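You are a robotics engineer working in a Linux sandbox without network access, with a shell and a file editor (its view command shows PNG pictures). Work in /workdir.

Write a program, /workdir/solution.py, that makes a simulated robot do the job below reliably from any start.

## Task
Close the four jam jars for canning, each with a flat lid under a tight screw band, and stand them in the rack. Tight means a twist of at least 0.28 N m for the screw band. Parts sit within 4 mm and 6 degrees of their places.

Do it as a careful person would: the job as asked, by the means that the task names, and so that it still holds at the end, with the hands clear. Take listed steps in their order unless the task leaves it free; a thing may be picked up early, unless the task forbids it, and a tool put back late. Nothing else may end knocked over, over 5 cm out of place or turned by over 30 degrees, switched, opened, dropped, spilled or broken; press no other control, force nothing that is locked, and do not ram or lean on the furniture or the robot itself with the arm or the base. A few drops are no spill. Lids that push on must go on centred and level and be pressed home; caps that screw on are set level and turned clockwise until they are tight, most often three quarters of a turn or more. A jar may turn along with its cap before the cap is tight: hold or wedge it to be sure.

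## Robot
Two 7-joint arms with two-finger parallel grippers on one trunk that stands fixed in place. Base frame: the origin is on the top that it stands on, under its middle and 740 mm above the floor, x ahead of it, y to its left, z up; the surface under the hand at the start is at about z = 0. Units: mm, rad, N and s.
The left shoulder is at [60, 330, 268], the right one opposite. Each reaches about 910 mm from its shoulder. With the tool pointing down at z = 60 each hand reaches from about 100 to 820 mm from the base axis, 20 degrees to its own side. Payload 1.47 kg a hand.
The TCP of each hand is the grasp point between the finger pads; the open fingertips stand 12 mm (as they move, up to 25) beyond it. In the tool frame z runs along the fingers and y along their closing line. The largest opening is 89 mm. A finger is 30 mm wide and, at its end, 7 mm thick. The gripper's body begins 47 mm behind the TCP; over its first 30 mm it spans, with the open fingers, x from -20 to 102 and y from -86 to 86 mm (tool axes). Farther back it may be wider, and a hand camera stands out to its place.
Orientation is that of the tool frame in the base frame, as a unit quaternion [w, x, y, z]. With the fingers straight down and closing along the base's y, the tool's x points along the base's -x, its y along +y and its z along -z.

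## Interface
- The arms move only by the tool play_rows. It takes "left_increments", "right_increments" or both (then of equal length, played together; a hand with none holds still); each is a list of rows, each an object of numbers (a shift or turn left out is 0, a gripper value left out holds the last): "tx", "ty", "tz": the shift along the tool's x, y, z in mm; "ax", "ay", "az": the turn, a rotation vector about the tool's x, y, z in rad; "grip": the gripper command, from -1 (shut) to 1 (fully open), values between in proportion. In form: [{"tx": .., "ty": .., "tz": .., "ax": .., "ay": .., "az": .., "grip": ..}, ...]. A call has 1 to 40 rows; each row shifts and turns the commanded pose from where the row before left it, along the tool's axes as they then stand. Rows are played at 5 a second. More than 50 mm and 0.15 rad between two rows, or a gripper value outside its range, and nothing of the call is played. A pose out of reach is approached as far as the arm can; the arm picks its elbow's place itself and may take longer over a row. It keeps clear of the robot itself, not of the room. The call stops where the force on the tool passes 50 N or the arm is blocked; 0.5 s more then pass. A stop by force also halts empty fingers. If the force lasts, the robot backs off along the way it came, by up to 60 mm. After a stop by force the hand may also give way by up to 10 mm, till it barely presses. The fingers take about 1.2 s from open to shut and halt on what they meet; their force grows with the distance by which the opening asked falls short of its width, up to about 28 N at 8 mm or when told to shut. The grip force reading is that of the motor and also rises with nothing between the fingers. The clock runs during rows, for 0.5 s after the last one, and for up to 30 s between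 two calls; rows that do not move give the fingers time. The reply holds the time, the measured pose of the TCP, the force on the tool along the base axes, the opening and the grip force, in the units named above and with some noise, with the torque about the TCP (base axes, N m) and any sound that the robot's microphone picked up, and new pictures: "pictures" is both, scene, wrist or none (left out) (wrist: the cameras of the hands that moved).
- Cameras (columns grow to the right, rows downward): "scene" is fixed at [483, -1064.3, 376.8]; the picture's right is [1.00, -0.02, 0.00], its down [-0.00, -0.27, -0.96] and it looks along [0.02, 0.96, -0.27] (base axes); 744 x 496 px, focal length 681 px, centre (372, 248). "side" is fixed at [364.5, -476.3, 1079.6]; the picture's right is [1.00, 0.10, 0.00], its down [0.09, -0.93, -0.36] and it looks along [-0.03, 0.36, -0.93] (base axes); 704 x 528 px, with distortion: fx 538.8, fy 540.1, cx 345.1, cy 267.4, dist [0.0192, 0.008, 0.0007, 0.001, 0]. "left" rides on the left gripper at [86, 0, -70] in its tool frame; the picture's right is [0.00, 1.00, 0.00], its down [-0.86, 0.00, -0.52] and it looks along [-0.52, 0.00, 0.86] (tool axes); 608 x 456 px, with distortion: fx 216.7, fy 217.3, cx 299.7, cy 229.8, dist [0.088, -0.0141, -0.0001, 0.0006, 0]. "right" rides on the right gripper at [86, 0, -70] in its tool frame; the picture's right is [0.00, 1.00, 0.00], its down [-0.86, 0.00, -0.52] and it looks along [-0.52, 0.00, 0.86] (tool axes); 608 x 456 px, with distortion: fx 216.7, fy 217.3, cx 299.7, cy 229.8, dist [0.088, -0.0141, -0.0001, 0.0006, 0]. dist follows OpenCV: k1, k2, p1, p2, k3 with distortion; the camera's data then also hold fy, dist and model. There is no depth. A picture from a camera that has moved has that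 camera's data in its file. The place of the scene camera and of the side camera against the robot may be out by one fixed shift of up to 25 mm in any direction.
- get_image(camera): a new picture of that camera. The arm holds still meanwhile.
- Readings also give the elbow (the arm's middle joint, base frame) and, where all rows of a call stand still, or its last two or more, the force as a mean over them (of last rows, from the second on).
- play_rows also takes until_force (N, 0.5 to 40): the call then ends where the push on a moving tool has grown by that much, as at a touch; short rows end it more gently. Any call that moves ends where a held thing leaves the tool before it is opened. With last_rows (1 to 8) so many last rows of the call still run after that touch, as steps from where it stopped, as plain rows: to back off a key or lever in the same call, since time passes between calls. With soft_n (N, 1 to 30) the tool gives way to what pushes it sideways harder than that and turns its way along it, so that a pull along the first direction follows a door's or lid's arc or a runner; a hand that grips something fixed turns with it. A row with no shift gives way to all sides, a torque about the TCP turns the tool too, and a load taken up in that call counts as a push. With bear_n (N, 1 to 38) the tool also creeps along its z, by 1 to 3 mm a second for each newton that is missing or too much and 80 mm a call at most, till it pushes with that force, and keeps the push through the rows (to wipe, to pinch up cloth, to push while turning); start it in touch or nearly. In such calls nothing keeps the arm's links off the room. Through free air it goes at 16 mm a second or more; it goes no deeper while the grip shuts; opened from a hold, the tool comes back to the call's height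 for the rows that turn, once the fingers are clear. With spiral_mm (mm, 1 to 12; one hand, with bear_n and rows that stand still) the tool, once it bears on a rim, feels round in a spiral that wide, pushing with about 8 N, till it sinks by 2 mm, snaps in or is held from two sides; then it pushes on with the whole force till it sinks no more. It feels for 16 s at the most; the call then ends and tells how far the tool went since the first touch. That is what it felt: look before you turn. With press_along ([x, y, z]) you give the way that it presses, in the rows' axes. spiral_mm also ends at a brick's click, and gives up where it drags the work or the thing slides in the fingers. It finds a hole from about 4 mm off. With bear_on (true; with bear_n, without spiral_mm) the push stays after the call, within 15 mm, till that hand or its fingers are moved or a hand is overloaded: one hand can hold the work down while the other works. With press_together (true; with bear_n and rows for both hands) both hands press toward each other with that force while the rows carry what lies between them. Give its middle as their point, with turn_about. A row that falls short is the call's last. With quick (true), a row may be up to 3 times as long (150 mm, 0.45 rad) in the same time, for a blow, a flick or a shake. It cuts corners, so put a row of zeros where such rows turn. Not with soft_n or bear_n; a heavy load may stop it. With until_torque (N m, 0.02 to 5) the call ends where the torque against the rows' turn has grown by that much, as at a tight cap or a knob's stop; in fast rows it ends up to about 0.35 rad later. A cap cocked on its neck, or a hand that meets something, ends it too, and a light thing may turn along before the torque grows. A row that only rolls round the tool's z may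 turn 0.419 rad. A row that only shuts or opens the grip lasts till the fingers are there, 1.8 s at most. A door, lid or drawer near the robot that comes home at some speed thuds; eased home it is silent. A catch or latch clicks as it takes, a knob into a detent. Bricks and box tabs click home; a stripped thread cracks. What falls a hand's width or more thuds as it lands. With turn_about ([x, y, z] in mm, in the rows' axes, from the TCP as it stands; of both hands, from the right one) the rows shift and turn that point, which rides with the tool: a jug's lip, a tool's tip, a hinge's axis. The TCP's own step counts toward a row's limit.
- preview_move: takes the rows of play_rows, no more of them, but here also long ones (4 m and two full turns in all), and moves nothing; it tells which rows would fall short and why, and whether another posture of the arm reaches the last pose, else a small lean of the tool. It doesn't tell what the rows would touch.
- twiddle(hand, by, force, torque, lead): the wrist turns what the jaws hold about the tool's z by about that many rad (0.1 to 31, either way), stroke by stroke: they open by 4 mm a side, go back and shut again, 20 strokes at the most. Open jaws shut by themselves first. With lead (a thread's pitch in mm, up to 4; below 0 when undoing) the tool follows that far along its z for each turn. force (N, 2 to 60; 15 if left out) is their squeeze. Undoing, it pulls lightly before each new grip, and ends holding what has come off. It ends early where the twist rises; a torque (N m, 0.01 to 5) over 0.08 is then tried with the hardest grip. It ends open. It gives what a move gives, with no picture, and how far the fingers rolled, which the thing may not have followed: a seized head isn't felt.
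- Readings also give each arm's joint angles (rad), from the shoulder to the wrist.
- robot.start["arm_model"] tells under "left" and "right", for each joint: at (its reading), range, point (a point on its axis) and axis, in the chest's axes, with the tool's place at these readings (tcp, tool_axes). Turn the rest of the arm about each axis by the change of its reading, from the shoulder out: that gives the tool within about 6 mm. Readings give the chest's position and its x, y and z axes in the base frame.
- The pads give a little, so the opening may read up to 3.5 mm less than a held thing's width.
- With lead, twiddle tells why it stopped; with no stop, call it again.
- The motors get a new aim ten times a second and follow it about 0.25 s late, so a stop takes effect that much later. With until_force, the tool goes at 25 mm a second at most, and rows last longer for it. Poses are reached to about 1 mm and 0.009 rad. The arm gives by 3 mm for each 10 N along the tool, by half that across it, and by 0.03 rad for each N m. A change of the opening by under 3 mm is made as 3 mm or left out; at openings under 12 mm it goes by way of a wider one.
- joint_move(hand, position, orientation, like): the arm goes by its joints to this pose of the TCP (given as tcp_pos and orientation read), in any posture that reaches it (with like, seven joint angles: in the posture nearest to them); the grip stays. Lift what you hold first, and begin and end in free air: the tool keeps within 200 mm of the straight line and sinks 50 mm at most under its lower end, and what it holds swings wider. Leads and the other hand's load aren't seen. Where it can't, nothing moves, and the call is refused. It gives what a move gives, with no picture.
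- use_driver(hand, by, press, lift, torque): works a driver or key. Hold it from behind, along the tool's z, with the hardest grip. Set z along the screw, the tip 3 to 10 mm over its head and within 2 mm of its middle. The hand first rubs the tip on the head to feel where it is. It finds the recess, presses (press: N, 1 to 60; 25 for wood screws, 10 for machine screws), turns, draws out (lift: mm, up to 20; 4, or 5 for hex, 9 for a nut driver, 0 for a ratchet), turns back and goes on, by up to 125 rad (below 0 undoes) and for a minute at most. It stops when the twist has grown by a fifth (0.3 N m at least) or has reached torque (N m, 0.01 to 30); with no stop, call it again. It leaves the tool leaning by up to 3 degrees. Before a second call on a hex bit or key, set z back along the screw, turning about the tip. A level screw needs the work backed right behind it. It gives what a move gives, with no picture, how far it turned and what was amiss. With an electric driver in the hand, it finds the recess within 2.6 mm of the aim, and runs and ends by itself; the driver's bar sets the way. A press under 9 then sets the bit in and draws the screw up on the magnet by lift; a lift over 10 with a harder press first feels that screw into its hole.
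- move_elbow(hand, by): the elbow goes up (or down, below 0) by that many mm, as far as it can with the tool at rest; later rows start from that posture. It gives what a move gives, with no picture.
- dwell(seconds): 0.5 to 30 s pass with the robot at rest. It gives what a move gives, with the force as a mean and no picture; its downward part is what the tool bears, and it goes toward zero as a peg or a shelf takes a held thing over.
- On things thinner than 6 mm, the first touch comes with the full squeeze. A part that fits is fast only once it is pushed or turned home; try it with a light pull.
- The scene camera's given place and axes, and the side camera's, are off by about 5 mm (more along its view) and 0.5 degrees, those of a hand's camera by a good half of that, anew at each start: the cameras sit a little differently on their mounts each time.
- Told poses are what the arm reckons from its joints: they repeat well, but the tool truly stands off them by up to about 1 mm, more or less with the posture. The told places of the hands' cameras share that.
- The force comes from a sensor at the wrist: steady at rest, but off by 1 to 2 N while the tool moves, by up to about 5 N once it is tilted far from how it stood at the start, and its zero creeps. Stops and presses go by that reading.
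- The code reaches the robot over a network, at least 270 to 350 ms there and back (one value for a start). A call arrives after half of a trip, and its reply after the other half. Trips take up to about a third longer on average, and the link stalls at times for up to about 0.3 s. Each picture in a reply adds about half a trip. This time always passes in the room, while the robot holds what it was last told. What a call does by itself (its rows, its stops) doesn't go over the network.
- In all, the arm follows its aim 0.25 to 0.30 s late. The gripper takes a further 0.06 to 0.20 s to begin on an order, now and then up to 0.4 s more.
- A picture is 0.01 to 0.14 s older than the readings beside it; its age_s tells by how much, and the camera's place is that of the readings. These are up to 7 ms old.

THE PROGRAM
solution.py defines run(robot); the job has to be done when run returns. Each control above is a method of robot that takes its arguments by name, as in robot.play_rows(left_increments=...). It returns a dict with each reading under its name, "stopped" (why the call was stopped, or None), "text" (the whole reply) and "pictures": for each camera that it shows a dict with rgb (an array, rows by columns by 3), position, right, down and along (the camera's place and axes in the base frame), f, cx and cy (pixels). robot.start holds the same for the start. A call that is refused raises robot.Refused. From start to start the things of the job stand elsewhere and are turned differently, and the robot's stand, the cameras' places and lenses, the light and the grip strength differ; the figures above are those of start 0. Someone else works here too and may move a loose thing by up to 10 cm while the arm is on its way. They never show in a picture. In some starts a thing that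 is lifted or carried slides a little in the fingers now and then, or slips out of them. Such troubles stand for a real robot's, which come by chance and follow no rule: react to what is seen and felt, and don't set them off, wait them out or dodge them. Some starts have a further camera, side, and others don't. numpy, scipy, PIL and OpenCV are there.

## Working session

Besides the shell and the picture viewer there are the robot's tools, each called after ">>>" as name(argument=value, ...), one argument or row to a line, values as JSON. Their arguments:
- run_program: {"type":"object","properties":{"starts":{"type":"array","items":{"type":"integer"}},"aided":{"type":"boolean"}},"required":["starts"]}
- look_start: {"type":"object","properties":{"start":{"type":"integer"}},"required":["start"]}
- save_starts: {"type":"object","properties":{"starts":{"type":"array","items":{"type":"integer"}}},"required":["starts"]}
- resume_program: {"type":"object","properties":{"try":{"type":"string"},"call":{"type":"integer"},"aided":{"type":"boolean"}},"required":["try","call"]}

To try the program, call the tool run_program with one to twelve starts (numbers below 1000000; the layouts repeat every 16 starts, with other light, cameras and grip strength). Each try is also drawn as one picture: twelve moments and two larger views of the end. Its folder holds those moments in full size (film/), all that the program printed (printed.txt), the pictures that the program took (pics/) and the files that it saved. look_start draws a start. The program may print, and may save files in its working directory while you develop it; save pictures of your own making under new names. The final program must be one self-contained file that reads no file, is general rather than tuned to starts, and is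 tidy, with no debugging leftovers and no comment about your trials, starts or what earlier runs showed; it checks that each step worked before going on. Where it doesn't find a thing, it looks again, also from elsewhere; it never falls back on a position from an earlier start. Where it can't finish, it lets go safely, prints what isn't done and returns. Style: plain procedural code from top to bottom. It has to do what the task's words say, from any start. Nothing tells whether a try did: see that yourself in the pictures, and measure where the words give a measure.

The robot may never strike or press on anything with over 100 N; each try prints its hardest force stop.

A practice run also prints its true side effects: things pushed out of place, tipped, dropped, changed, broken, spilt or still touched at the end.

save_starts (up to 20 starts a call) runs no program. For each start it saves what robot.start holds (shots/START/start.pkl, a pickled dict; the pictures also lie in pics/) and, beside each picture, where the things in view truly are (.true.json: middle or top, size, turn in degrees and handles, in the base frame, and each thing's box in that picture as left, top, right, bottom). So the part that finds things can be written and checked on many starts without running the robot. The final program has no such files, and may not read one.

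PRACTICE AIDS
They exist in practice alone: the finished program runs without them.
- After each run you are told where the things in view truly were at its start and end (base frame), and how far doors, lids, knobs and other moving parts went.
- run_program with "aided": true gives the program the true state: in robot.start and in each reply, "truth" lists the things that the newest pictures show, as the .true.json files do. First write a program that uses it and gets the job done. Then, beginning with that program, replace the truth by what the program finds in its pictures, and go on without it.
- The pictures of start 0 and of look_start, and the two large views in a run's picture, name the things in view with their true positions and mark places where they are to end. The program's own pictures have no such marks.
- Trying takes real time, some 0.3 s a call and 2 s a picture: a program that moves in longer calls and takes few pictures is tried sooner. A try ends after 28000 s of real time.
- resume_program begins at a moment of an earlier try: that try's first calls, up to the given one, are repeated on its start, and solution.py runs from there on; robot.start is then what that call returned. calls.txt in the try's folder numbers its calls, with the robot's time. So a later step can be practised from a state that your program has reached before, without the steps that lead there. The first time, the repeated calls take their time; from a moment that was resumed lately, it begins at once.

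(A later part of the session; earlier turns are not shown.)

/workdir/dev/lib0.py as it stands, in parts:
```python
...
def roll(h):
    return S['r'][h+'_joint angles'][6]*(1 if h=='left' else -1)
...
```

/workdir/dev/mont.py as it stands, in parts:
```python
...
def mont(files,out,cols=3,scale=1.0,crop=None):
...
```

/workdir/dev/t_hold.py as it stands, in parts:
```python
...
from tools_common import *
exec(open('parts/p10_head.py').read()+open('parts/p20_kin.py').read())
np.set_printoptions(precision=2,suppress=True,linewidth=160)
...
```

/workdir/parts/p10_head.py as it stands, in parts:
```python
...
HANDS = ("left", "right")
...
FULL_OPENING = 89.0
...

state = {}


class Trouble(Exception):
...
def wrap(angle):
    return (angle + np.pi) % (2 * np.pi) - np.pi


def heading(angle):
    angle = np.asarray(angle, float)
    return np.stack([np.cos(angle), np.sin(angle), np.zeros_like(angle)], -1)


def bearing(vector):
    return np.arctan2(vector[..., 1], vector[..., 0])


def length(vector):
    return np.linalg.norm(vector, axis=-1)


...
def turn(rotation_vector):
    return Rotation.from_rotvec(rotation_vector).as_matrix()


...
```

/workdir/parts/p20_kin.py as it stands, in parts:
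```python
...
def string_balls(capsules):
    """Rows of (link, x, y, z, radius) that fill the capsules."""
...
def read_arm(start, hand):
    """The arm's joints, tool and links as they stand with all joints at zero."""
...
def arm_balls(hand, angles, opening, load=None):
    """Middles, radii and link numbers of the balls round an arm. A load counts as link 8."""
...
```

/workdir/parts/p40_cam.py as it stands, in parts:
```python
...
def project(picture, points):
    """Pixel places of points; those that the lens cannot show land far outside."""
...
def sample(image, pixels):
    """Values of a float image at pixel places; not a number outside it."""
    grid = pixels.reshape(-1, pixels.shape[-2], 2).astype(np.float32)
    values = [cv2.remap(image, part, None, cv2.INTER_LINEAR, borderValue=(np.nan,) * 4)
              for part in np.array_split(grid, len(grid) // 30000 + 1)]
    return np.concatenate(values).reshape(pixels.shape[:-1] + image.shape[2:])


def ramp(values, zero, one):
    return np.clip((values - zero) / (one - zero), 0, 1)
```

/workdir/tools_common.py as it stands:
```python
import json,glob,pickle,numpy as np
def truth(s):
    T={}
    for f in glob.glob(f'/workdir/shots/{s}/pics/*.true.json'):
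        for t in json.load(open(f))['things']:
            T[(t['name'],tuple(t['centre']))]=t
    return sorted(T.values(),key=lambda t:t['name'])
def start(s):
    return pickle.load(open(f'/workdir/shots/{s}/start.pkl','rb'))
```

View /workdir/view/m.png

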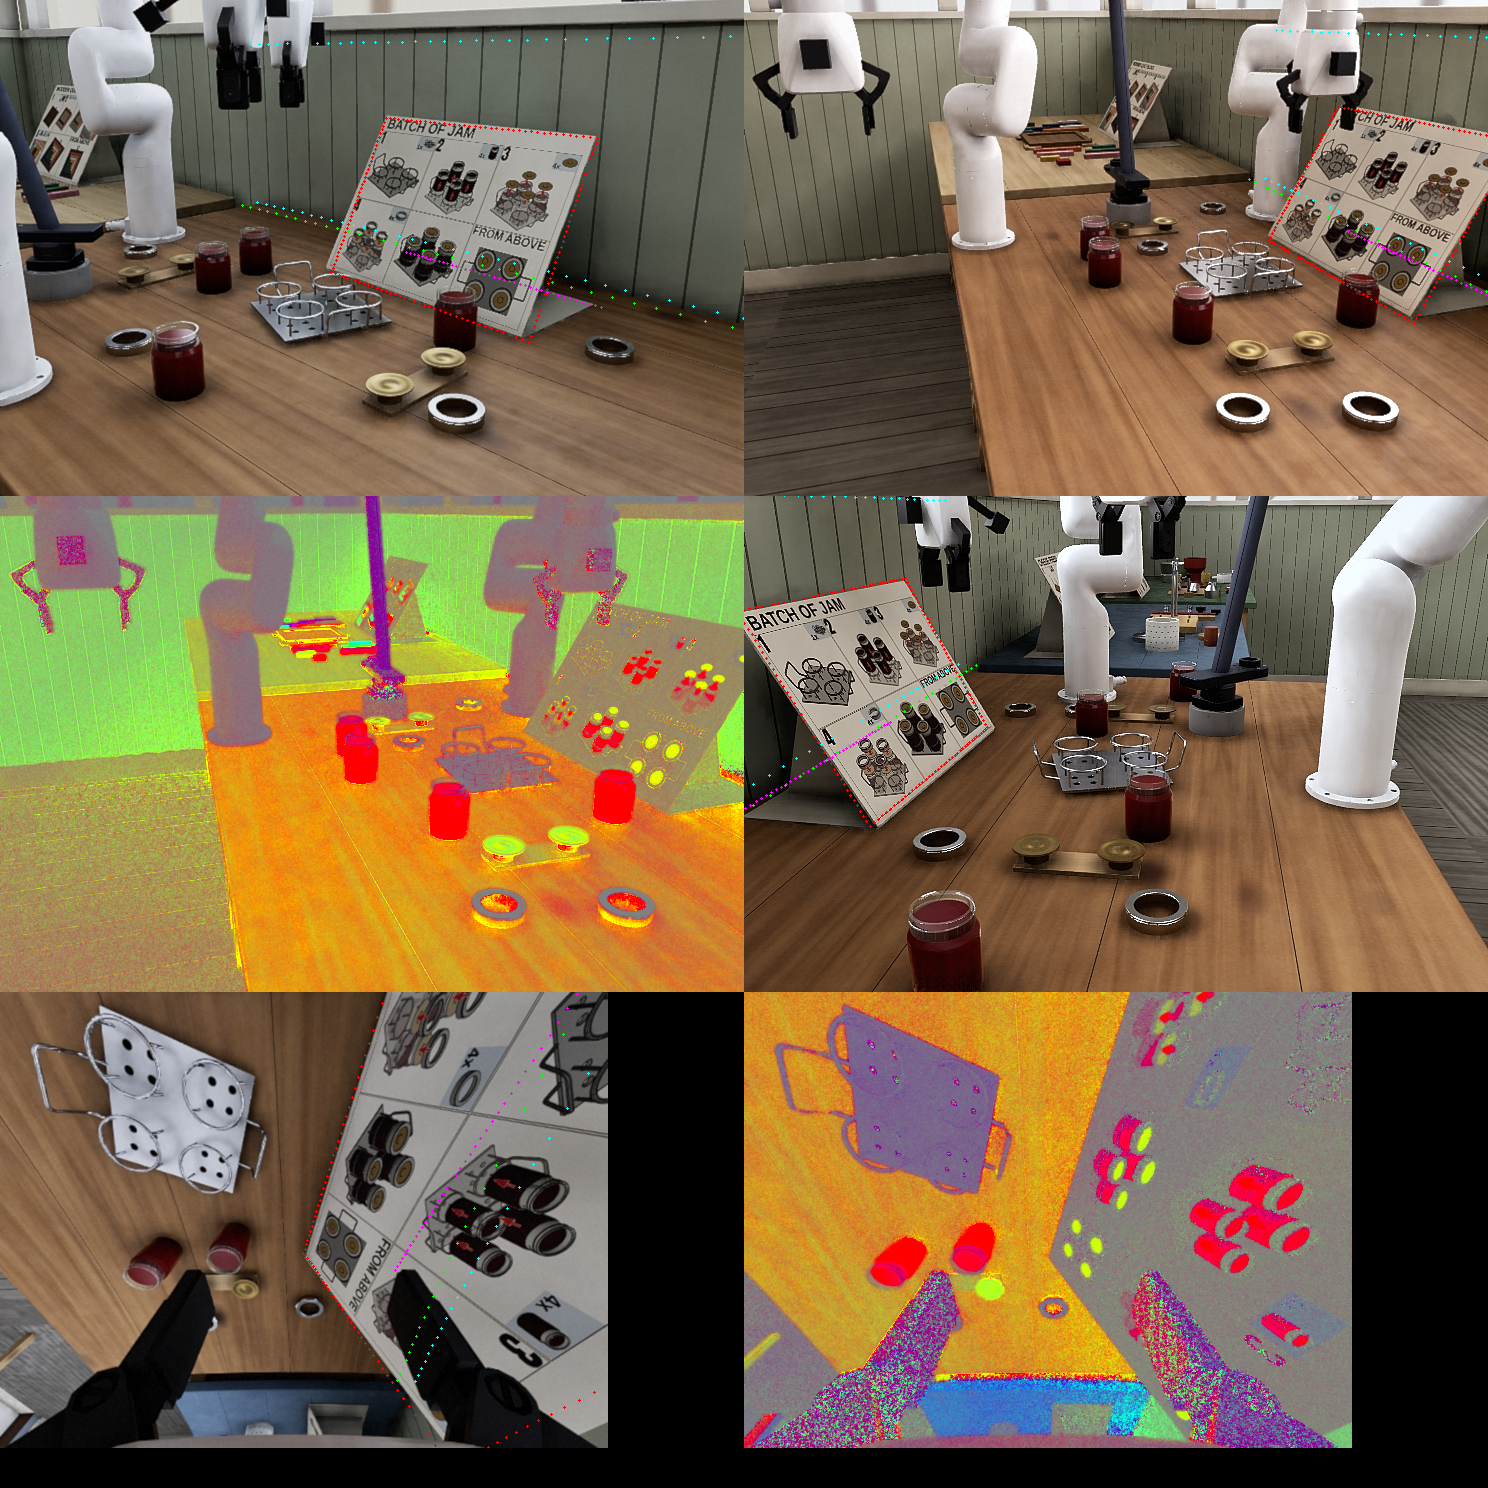

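```bash
cd /workdir; python3 - <<'E'
s=open('parts/p10_head.py').read()
s=s.replace('''
state = {}
''','''# The camera post that stands between the arms.
POST_CAPSULES = (
    (0, (0, 0, 15), (0, 0, 50), 47), (0, (-15, 0, 120), (-190, 0, 760), 23),
    (0, (-85, -20, 94), (48, -15, 94), 18), (0, (-85, 20, 94), (48, 15, 94), 18),
)
# Corners of the leaflet's sheet: along its foot, toward its back, up.
SHEET = np.array([[-210, -96, 0], [210, -96, 0], [210, 38, 265], [-210, 38, 265]], float)

state = {}
''')
open('parts/p10_head.py','w').write(s)
E
cat >> parts/p40_cam.py <<'E'

def cover(mask, picture, points):
    """Clear the mask where the convex body through the points shows in the picture."""
    pixels = project(picture, points).reshape(-1, 2)
    pixels = pixels[pixels[:, 0] > -9e3]
    if len(pixels) > 2:
        cv2.fillConvexPoly(mask, cv2.convexHull(pixels.astype(np.int32)), 0)


def clear_of_robot(picture):
    """Mask of the pixels that show no part of the robot."""
    mask = np.ones(picture["rgb"].shape[:2], np.uint8)
    bodies = [(state["post"][:, 1:4], state["post"][:, 4])]
    for hand in HANDS:
        middles, radii, _ = arm_balls(hand, joints(hand), opening_of(hand))
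        bodies.append((middles[0], radii))
    rays = np.array([ray for ray in itertools.product((-1, 0, 1), repeat=3) if any(ray)], float)
    rays /= length(rays)[:, None]
    for middles, radii in bodies:
        for middle, radius in zip(middles, radii):
            if length(middle - picture["position"]) > radius + 25:
                cover(mask, picture, middle + (1.05 * radius + 3) * rays)
    return mask


def develop(raw, camera):
    """A picture with its colours as log ratios against those of the table's wood."""
    picture = dict(raw, camera=camera, fy=raw.get("fy", raw["f"]))
    picture["told"] = (np.array(raw["position"]), np.stack([raw["right"], raw["down"], raw["along"]], 1))
    remount(picture, state["mounts"].get(camera, np.zeros(6)))
    picture["clear"] = clear_of_robot(picture)
    logs = np.log(cv2.GaussianBlur(raw["rgb"].astype(np.float32), (0, 0), 0.7) + 6)
    across = np.stack(np.meshgrid(np.arange(50, 750, 10), np.arange(-400, 400, 10), [0]), -1)[:, :, 0]
    table = sample(np.dstack([logs, picture["clear"]]), project(picture, across)).reshape(-1, 4)
    table = table[table[:, 3] == 1, :3]
    if len(table) < 100:
        table = logs[picture["clear"] > 0]
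    red, blue = table[:, 0] - table[:, 1], table[:, 2] - table[:, 1]
    brown = (red > 0.14) & (red < 0.65) & (blue < -0.08)
    r, g, b = (logs - np.median(table[brown] if brown.sum() > 30 else table, 0)).transpose(2, 0, 1)
    picture.update(red=r - g, yellow=2 * g - r - b, warm=r - b, light=g)
    return picture


def remount(picture, mount):
    """Correct the camera's told place by a shift and a turn in its own axes."""
    position, axes = picture["told"]
    picture["position"] = position + axes @ mount[:3]
    picture["axes"] = axes @ turn(mount[3:])


def masked(picture, image):
    return np.where(picture["clear"] > 0, image, np.nan).astype(np.float32)


def placed(poses, points):
    """Points of a body set down at each of the poses (x, y, yaw)."""
    x, y, yaw = np.moveaxis(np.asarray(poses, float)[..., None], -2, 0)
    u, v, w = points.T
    return np.stack([x + u * np.cos(yaw) - v * np.sin(yaw), y + u * np.sin(yaw) + v * np.cos(yaw), w + 0 * x], -1)


def climb(score, guess, steps, rounds):
    """Pattern search: the best parameters near a guess and their score."""
    pattern = np.array(list(itertools.product((0, -1, 1), repeat=len(steps)))) * steps
    for _ in range(8 * rounds):
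        scores = score(guess + pattern)
        guess = guess + pattern[scores.argmax()]
        if scores.argmax() == 0:
            pattern, rounds = pattern / 2, rounds - 1
            if rounds == 0:
                break
    return guess, scores.max()

E
cat > parts/p45_room.py <<'E'

# ---------------------------------------------------------------- the room

def contrast(pictures, images, inside, outside):
    """Mean step of the images from points outside an outline to those inside, over all pictures."""
    return sum(np.nan_to_num(sample(image, project(picture, inside)) - sample(image, project(picture, outside)))
               for picture, image in zip(pictures, images)).mean(-1)


def find_leaflet(pictures):
    """Pose of the standing leaflet, from the outline of its pale sheet, and how plainly it shows."""
    paper = [masked(picture, ramp(picture["red"], -0.08, -0.17) * ramp(picture["yellow"], 0.2, 0.1)
                    * ramp(picture["warm"], -0.9, -0.7) * ramp(cv2.dilate(picture["light"], None), -0.35, 0.35))
             for picture in pictures]
    share = np.linspace(0.06, 0.94, 12)[:, None]
    outline = np.vstack([SHEET[k - 1] + share * (SHEET[k] - SHEET[k - 1]) for k in range(4)])
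    inward = np.repeat([SHEET[k - 2] - SHEET[k - 1] for k in range(4)], len(share), 0)
    inward /= length(inward)[:, None]

    def score(poses, widths):
        return sum(contrast(pictures, paper, placed(poses, outline + width * inward),
                            placed(poses, (outline - width * inward).clip([-999, -999, 0])))
                   for width in widths) / len(widths)

    poses = np.array(list(itertools.product(range(150, 900, 25), range(-600, 601, 25), np.arange(-3.1, 3.1, 0.13))))
    poses = poses[(heading(poses[:, 2] + np.pi / 2)[:, :2] * (poses[:, :2] - [150, 0])).sum(1) > 100]
    leads = poses[np.argsort(-score(poses, [25]))[:12]]
    return max((climb(lambda tried: score(tried, [5, 10, 18]), lead, [12, 12, 0.06], 3) for lead in leads),
               key=lambda fit: fit[1])


def find_wall(pictures, leaflet):
    """Normal and distance of the table's back edge behind the leaflet, where the wall rises."""
    wood = [masked(picture, ramp(picture["red"], -0.22, -0.12) * ramp(picture["yellow"], 0.25, 0.15))
            for picture in pictures]
    line = np.linspace(-750, 750, 100)[:, None] * [1, 0, 0]
    poses = np.array([(*(leaflet[:2] + back * heading(leaflet[2] + skew + np.pi / 2)[:2]), leaflet[2] + skew)
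                      for back in range(90, 330, 6) for skew in np.arange(-0.45, 0.46, 0.015)])
    scores = sum(contrast(pictures, wood, placed(poses, line - [0, width, 0]), placed(poses, line + [0, width, 0]))
                 for width in (8, 20, 40))
    x, y, yaw = poses[scores.argmax()]
    normal = heading(yaw + np.pi / 2)
    return normal, normal @ [x, y, 0]


def hide_leaflet(picture):
    """Keep the leaflet, whose drawings look like the things, out of the search."""
    corners = np.vstack([SHEET, SHEET[:2] * [1, -1, 1]]) * 1.03
    edges = np.vstack([np.linspace(a, b, 12) for a, b in itertools.combinations(corners, 2)])
    cover(picture["clear"], picture, placed(state["leaflet"], edges))

E
cat > parts/p15_read.py <<'E'

# ---------------------------------------------------------------- readings

def call(control, **arguments):
    """Use one of the robot's controls and keep its readings."""
    reply = getattr(state["robot"], control)(**arguments)
    if "left_tcp_pos" in reply:
        state["reading"] = reply
    return reply


def place_of(hand):
    return np.array(state["reading"][hand + "_tcp_pos"], float)


def axes_of(hand):
    return Rotation.from_quat(np.roll(state["reading"][hand + "_orientation"], -1)).as_matrix()


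def joints(hand):
    return np.array(state["reading"][hand + "_joint angles"], float)


def opening_of(hand):
    return min(state["reading"][hand + "_gripper_width"], FULL_OPENING)

E
cat > dev/off.py <<'E'
import sys,os,glob,time; sys.path[:0]=['/workdir/dev','/workdir']
from tools_common import *; from mont import mont
for f in sorted(glob.glob('/workdir/parts/p*.py')): exec(compile(open(f).read(),f,'exec'))
np.set_printoptions(precision=2,suppress=True,linewidth=170)
def boot(d):
    state.clear(); state.update(reading=d,arms={h:read_arm(d,h) for h in HANDS},mounts={},post=string_balls(POST_CAPSULES))
def true_room(T):
    L=[t for t in T if t['name']=='leaflet'][0]; lids=[t for t in T if t['name']=='flat lid']
    C=np.mean([t['centre'] for t in lids],0)*[1,1,0]; n=heading(np.radians(lids[0]['yaw'])+np.pi/2)
    return np.array([*L['centre'][:2],np.radians(L['yaw'])]),(n,n@C+460),C
E
cat > dev/t_room.py <<'E'
from off import *
out=[]
for s in sorted(map(int,os.listdir('shots'))):
    d=start(s); boot(d); L,(n,o),C=true_room(truth(s)); t=time.time()
    P=[develop(p,k) for k,p in d['pictures'].items() if k!='side']
    l,sc=find_leaflet(P); state['leaflet']=l
    for p in P: hide_leaflet(p)
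    m,w=find_wall(P,l)
    print(s,(l-L)[:2].round(),np.degrees(wrap(l[2]-L[2])).round(1),round(float(sc),2),'wall',np.degrees(wrap(bearing(m)-bearing(n))).round(1),(w-m@C).round(),f'{time.time()-t:.1f}s')
    if s in (4,): out+=[(p['rgb']*(0.55+0.45*p['clear'][...,None])+(1-p['clear'][...,None])*[0,50,0]).astype(np.uint8) for p in P]
mont(out,'view/m.png',3,0.8)
E
python3 dev/t_room.py
```

```text
0 [-6.  3.] -0.1 1.33 wall -0.6 478.0 1.0s
1 [-4.  2.] 0.0 0.81 wall -19.5 650.0 0.8s
2 [-5. -5.] -0.5 1.11 wall -0.5 466.0 0.7s
3 [ 4. -3.] 1.0 1.55 wall -0.3 480.0 0.7s
4 [4. 0.] 1.0 1.36 wall -0.0 482.0 0.8s
5 [ 12. -17.] 1.0 0.89 wall 0.9 463.0 0.8s
6 [-5.  1.] 0.1 1.02 wall -0.2 469.0 0.8s
7 [ 9. -9.] -0.1 1.33 wall -0.3 478.0 0.7s
8 [-4. -7.] 0.2 1.0 wall 1.5 466.0 0.7s
9 [26. 30.] 0.7 1.02 wall -0.8 477.0 0.9s
10 [ 2. -1.] -0.1 1.13 wall 0.6 485.0 0.7s
11 [-4.  3.] -0.4 1.23 wall -2.3 492.0 0.7s
12 [2. 0.] 0.2 1.31 wall 0.6 482.0 0.8s
13 [-1.  4.] -0.8 1.02 wall -0.2 466.0 0.8s
14 [12. 10.] -0.1 1.09 wall -0.2 481.0 0.7s
15 [-14.   3.] 1.4 0.66 wall -0.5 425.0 0.9s
16 [ 10. -10.] 0.2 1.11 wall -0.3 480.0 0.8s
17 [-3.  5.] 0.0 1.48 wall -1.4 494.0 0.8s
18 [ 2. -5.] 0.1 1.21 wall 0.1 483.0 0.9s
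19 [-4. -8.] 2.2 1.21 wall 2.6 461.0 0.8s
20 [-10. -11.] 2.4 0.94 wall 0.6 453.0 0.8s
21 [ 3. -4.] -0.1 1.12 wall 0.6 472.0 0.9s
22 [-1. -1.] -0.8 1.0 wall 0.6 486.0 0.8s
23 [-4.  0.] 0.2 1.1 wall 0.0 451.0 0.8s
24 [ 3. -4.] -0.4 1.19 wall 0.9 468.0 0.9s
25 [-3. -5.] -0.5 0.87 wall -0.2 476.0 0.8s
26 [2. 3.] -0.6 0.88 wall -0.8 434.0 0.8s
27 [ 27. -28.] 0.2 0.95 wall 0.9 465.0 0.9s
28 [ 0. -4.] 0.2 0.97 wall -0.2 477.0 0.8s
29 [-6. -4.] -0.8 0.93 wall 0.6 474.0 0.8s
30 [1. 0.] -0.6 1.5 wall 0.1 481.0 0.9s
31 [18. -2.] 1.4 0.76 wall -1.3 460.0 0.8s
100004 [ 3. -3.] 0.4 1.0 wall 3.7 427.0 0.8s
500011 [  3. -13.] 0.5 0.91 wall 4.6 420.0 0.8s
777777 [ 6. -4.] 4.0 0.9 wall 4.3 440.0 0.7s
900006 [ 9. 13.] -1.1 0.75 wall -1.4 452.0 0.8s
```

View /workdir/view/m.png

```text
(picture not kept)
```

```bash
cd /workdir; ls; ls parts dev runs; wc parts/*
```

```text
dev
parts
pics
runs
shots
solution.py
start0
tools_common.py
view
dev:
cam.py
carve.py
kin.py
lib0.py
mont.py
mot0.py
off.py
t_col.py
t_geo.py
t_hold.py
t_room.py

parts:
p10_head.py
p15_read.py
p20_kin.py
p40_cam.py
p45_room.py

runs:
002_start4
003_start4
004_start4
006_start20
006_start4
   92   471  3048 parts/p10_head.py
   26    58   704 parts/p15_read.py
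  127   826  6181 parts/p20_kin.py
  101   612  4585 parts/p40_cam.py
   51   351  2902 parts/p45_room.py
  397  2318 17420 total
```

```bash
cd /workdir; cat parts/p10_head.py parts/p15_read.py parts/p20_kin.py
```

```text
"""Close four jam jars with flat lids and screw bands and stand them in the rack.

The hand cameras find the things. Each jar gets a lid and then a band, which is
run down while the jar stands on the table. One hand then lifts the jar by its
band into the other hand, twists the band tight and lowers the jar into the rack.
Lengths are in mm, angles in rad, forces in N and torques in N m.
"""
import itertools

import cv2
import numpy as np
from scipy import ndimage
from scipy.optimize import least_squares
from scipy.spatial.transform import Rotation

HANDS = ("left", "right")
OTHER = {"left": "right", "right": "left"}
MIRROR = {"left": -1.0, "right": 1.0}
UP = np.array([0.0, 0.0, 1.0])
FULL_OPENING = 89.0

# Capsules (link, end, end, radius) round the right arm with all joints at zero,
# from its shoulder. The left arm is its mirror image.
ARM_CAPSULES = (
    (0, (0, 0, -250), (0, 0, -20), 55), (0, (-75, 0, -245), (-75, 0, -245), 25),
    (2, (0, -10, 0), (0, 72, 0), 52), (2, (0, 75, 50), (0, 75, 105), 50),
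    (3, (0, 5, 105), (0, 0, 225), 52), (3, (52, 25, 293), (52, -70, 293), 52),
    (4, (12, -66, 335), (-25, -62, 375), 46), (4, (-25, 0, 380), (-25, 0, 485), 44),
    (5, (-25, -35, 510), (-25, -72, 580), 34), (5, (-25, -62, 635), (-25, 15, 635), 44),
    (6, (-60, 0, 640), (-95, 0, 630), 47), (6, (-101, 0, 670), (-101, 0, 735), 41),
)
# The camera post that stands between the arms.
POST_CAPSULES = (
    (0, (0, 0, 15), (0, 0, 50), 47), (0, (-15, 0, 120), (-190, 0, 760), 23),
    (0, (-85, -20, 94), (48, -15, 94), 18), (0, (-85, 20, 94), (48, 15, 94), 18),
)
# Corners of the leaflet's sheet: along its foot, toward its back, up.
SHEET = np.array([[-210, -96, 0], [210, -96, 0], [210, 38, 265], [-210, 38, 265]], float)

state = {}


class Trouble(Exception):
    """A step did not work out as planned."""


# ---------------------------------------------------------------- geometry

def wrap(angle):
    return (angle + np.pi) % (2 * np.pi) - np.pi


def heading(angle):
    angle = np.asarray(angle, float)
    return np.stack([np.cos(angle), np.sin(angle), np.zeros_like(angle)], -1)


def bearing(vector):
    return np.arctan2(vector[..., 1], vector[..., 0])


def length(vector):
    return np.linalg.norm(vector, axis=-1)


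def apart(a, b):
    """Level distance between places."""
    return length((a - b)[..., :2])


def at_height(place, z):
    return np.array([place[0], place[1], z], float)


def turn(rotation_vector):
    return Rotation.from_rotvec(rotation_vector).as_matrix()


def turn_vector(axes):
    return Rotation.from_matrix(axes).as_rotvec()


def tool_down(yaw, lean=0.0, toward=0.0):
    """Tool axes with the camera on the side yaw and the fingers leaning toward a bearing."""
    x = heading(yaw)
    return turn(lean * np.cross(heading(toward), UP)) @ np.stack([x, np.cross(x, UP), -UP], 1)


def tip_length(opening):
    """How far the fingertips stand beyond the TCP; they swing on links of 55 mm."""
    return np.sqrt(55.0 ** 2 - (35.5 - (FULL_OPENING - opening) / 2) ** 2) - 30.0


# ---------------------------------------------------------------- readings

def call(control, **arguments):
    """Use one of the robot's controls and keep its readings."""
    reply = getattr(state["robot"], control)(**arguments)
    if "left_tcp_pos" in reply:
        state["reading"] = reply
    return reply


def place_of(hand):
    return np.array(state["reading"][hand + "_tcp_pos"], float)


def axes_of(hand):
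    return Rotation.from_quat(np.roll(state["reading"][hand + "_orientation"], -1)).as_matrix()


def joints(hand):
    return np.array(state["reading"][hand + "_joint angles"], float)


def opening_of(hand):
    return min(state["reading"][hand + "_gripper_width"], FULL_OPENING)


# ---------------------------------------------------------------- arm model

def link_motions(points, axes, angles):
    """Turn and shift of each link, from the base out, for each row of joint angles."""
    spin = np.tile(np.eye(3), (len(angles), 1, 1))
    shift = np.zeros((len(angles), 3))
    motions = [(spin, shift)]
    for point, axis, angle in zip(points, axes, angles.T):
        step = turn(angle[:, None] * axis)
        shift = shift + np.einsum("nij,nj->ni", spin, point - step @ point)
        spin = spin @ step
        motions.append((spin, shift))
    return motions


def string_balls(capsules):
    """Rows of (link, x, y, z, radius) that fill the capsules."""
    balls = []
    for link, a, b, radius in capsules:
        count = int(np.ceil(length(np.subtract(a, b)) / radius)) + 1
        balls += [(link, *middle, radius) for middle in np.linspace(a, b, count)]
    return np.array(balls)


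def read_arm(start, hand):
    """The arm's joints, tool and links as they stand with all joints at zero."""
    model = start["arm_model"][hand]
    chest = np.array(start["chest position"])
    points = np.array(model["point"]) + chest
    axes = np.array(model["axis"]) / length(np.array(model["axis"]))[:, None]
    motions = [(spin[0], shift[0]) for spin, shift in link_motions(points, axes, -np.array([model["at"]]))]
    spin, shift = motions[7]
    balls = string_balls(ARM_CAPSULES)
    balls[:, 1:4] = balls[:, 1:4] * [1, MIRROR[hand], 1] + points[0]
    return {
        "points": np.array([s @ point + t for (s, t), point in zip(motions, points)]),
        "axes": np.array([s @ axis for (s, _), axis in zip(motions, axes)]),
        "tcp": spin @ (np.array(model["tcp"]) + chest) + shift,
        "tool": turn(turn_vector(spin @ np.array(model["tool_axes"]).T)),
        "range": np.array(model["range"]),
        "shoulder": points[0],
        "balls": balls,
    }


def forward(hand, angles):
    """TCP places, tool axes and link motions for rows of joint angles."""
    arm = state["arms"][hand]
    motions = link_motions(arm["points"], arm["axes"], np.atleast_2d(angles))
    spin, shift = motions[7]
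    return spin @ arm["tcp"] + shift, spin @ arm["tool"], motions


def solve(hand, places, axes, seeds):
    """Joint angles near the seeds for the poses, and whether each of them reaches its pose."""
    arm = state["arms"][hand]
    angles = np.array(np.atleast_2d(seeds), float)
    lever = 300.0
    for _ in range(25):
        tcp, tool, motions = forward(hand, angles)
        error = np.hstack([(places - tcp) / lever, turn_vector(axes @ tool.transpose(0, 2, 1))])
        if np.abs(error).max() < 1e-4:
            break
        columns = []
        for (spin, shift), point, axis in zip(motions, arm["points"], arm["axes"]):
            along = spin @ axis
            columns.append(np.hstack([np.cross(along, tcp - spin @ point - shift) / lever, along]))
        jacobian = np.stack(columns, 2)
        square = jacobian @ jacobian.transpose(0, 2, 1) + 1e-3 * np.eye(6)
        step = (jacobian.transpose(0, 2, 1) @ np.linalg.solve(square, error[..., None]))[..., 0]
        angles += step / np.maximum(1, np.abs(step).max(1, keepdims=True) / 0.3)
    return angles, np.abs(error).max(1) < 2e-3


def elbow_up(hand, places, axes):
    """Postures with the elbow straight up that come close to the poses, as seeds."""
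    arm = state["arms"][hand]
    upper, fore = arm["points"][3] - arm["points"][1], arm["points"][5] - arm["points"][3]
    offset, _, tool_length = np.abs(arm["tcp"] - arm["points"][5])
    wrist = places - tool_length * axes[:, :, 2] - arm["shoulder"]
    out = heading(bearing(wrist))
    pitch = np.arctan2((axes[:, :, 2] * out).sum(1), -axes[:, 2, 2]).clip(-0.7, 0.7)
    radius, height = length(wrist[:, :2]) - offset * np.cos(pitch), wrist[:, 2] - offset * np.sin(pitch)
    a, b, c = length(upper), length(fore), np.hypot(radius, height)
    rise = np.arccos(np.clip((a * a + c * c - b * b) / (2 * a * c), -1, 1))
    bend = np.arccos(np.clip((c * c - a * a - b * b) / (2 * a * b), -1, 1))
    angles = np.zeros((len(places), 7))
    angles[:, 0] = MIRROR[hand] * bearing(wrist)
    angles[:, 1] = np.arctan2(radius, height) - rise - np.arctan2(upper[0], upper[2])
    angles[:, 3] = bend + np.arctan2(upper[0], upper[2]) - np.arctan2(fore[0], fore[2])
    angles[:, 5] = np.pi - pitch - angles[:, 1] - angles[:, 3]
    rest = forward(hand, angles)[1].transpose(0, 2, 1) @ axes
    angles[:, 6] = MIRROR[hand] * np.arctan2(rest[:, 1, 0] - rest[:, 0, 1], rest[:, 0, 0] + rest[:, 1, 1])
    return angles


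def joint_room(hand, angles):
    """How far the postures are from a joint's end or from a stretched elbow."""
    low, high = state["arms"][hand]["range"].T
    return np.minimum(np.minimum(angles - low, high - angles).min(-1), angles[..., 3] - 0.55)


def hand_balls(opening):
    """Balls round the gripper and its camera, in tool axes."""
    half, tip = opening / 2, tip_length(opening)
    capsules = [(7, (3, -28, -66), (3, 28, -66), 27), (7, (0, -16, -110), (0, 16, -110), 38),
                (7, (91, 0, -77), (91, 0, -77), 21), (7, (50, 0, -112), (70, 0, -98), 13)]
    for side in (-1, 1):
        capsules += [(7, (-10, side * (half + 4), tip - 6), (10, side * (half + 4), tip - 6), 6),
                     (7, (-8, side * (half + 8), tip - 22), (8, side * (half + 8), tip - 22), 9),
                     (7, (0, side * (half + 16), tip - 45), (0, side * (half + 34), tip - 73), 14),
                     (7, (-44, side * 9, -87), (-44, side * 9, -102), 16)]
    return string_balls(capsules)


def arm_balls(hand, angles, opening, load=None):
    """Middles, radii and link numbers of the balls round an arm. A load counts as link 8."""
    tcp, tool, motions = forward(hand, angles)
    links, gripper = state["arms"][hand]["balls"], hand_balls(opening)
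    if load is not None:
        gripper = np.vstack([gripper, load])
    middles = [motions[int(ball[0])][0] @ ball[1:4] + motions[int(ball[0])][1] for ball in links]
    middles += [tool @ ball[1:4] + tcp for ball in gripper]
    balls = np.vstack([links, gripper])
    return np.stack(middles, 1), balls[:, 4], balls[:, 0]
```

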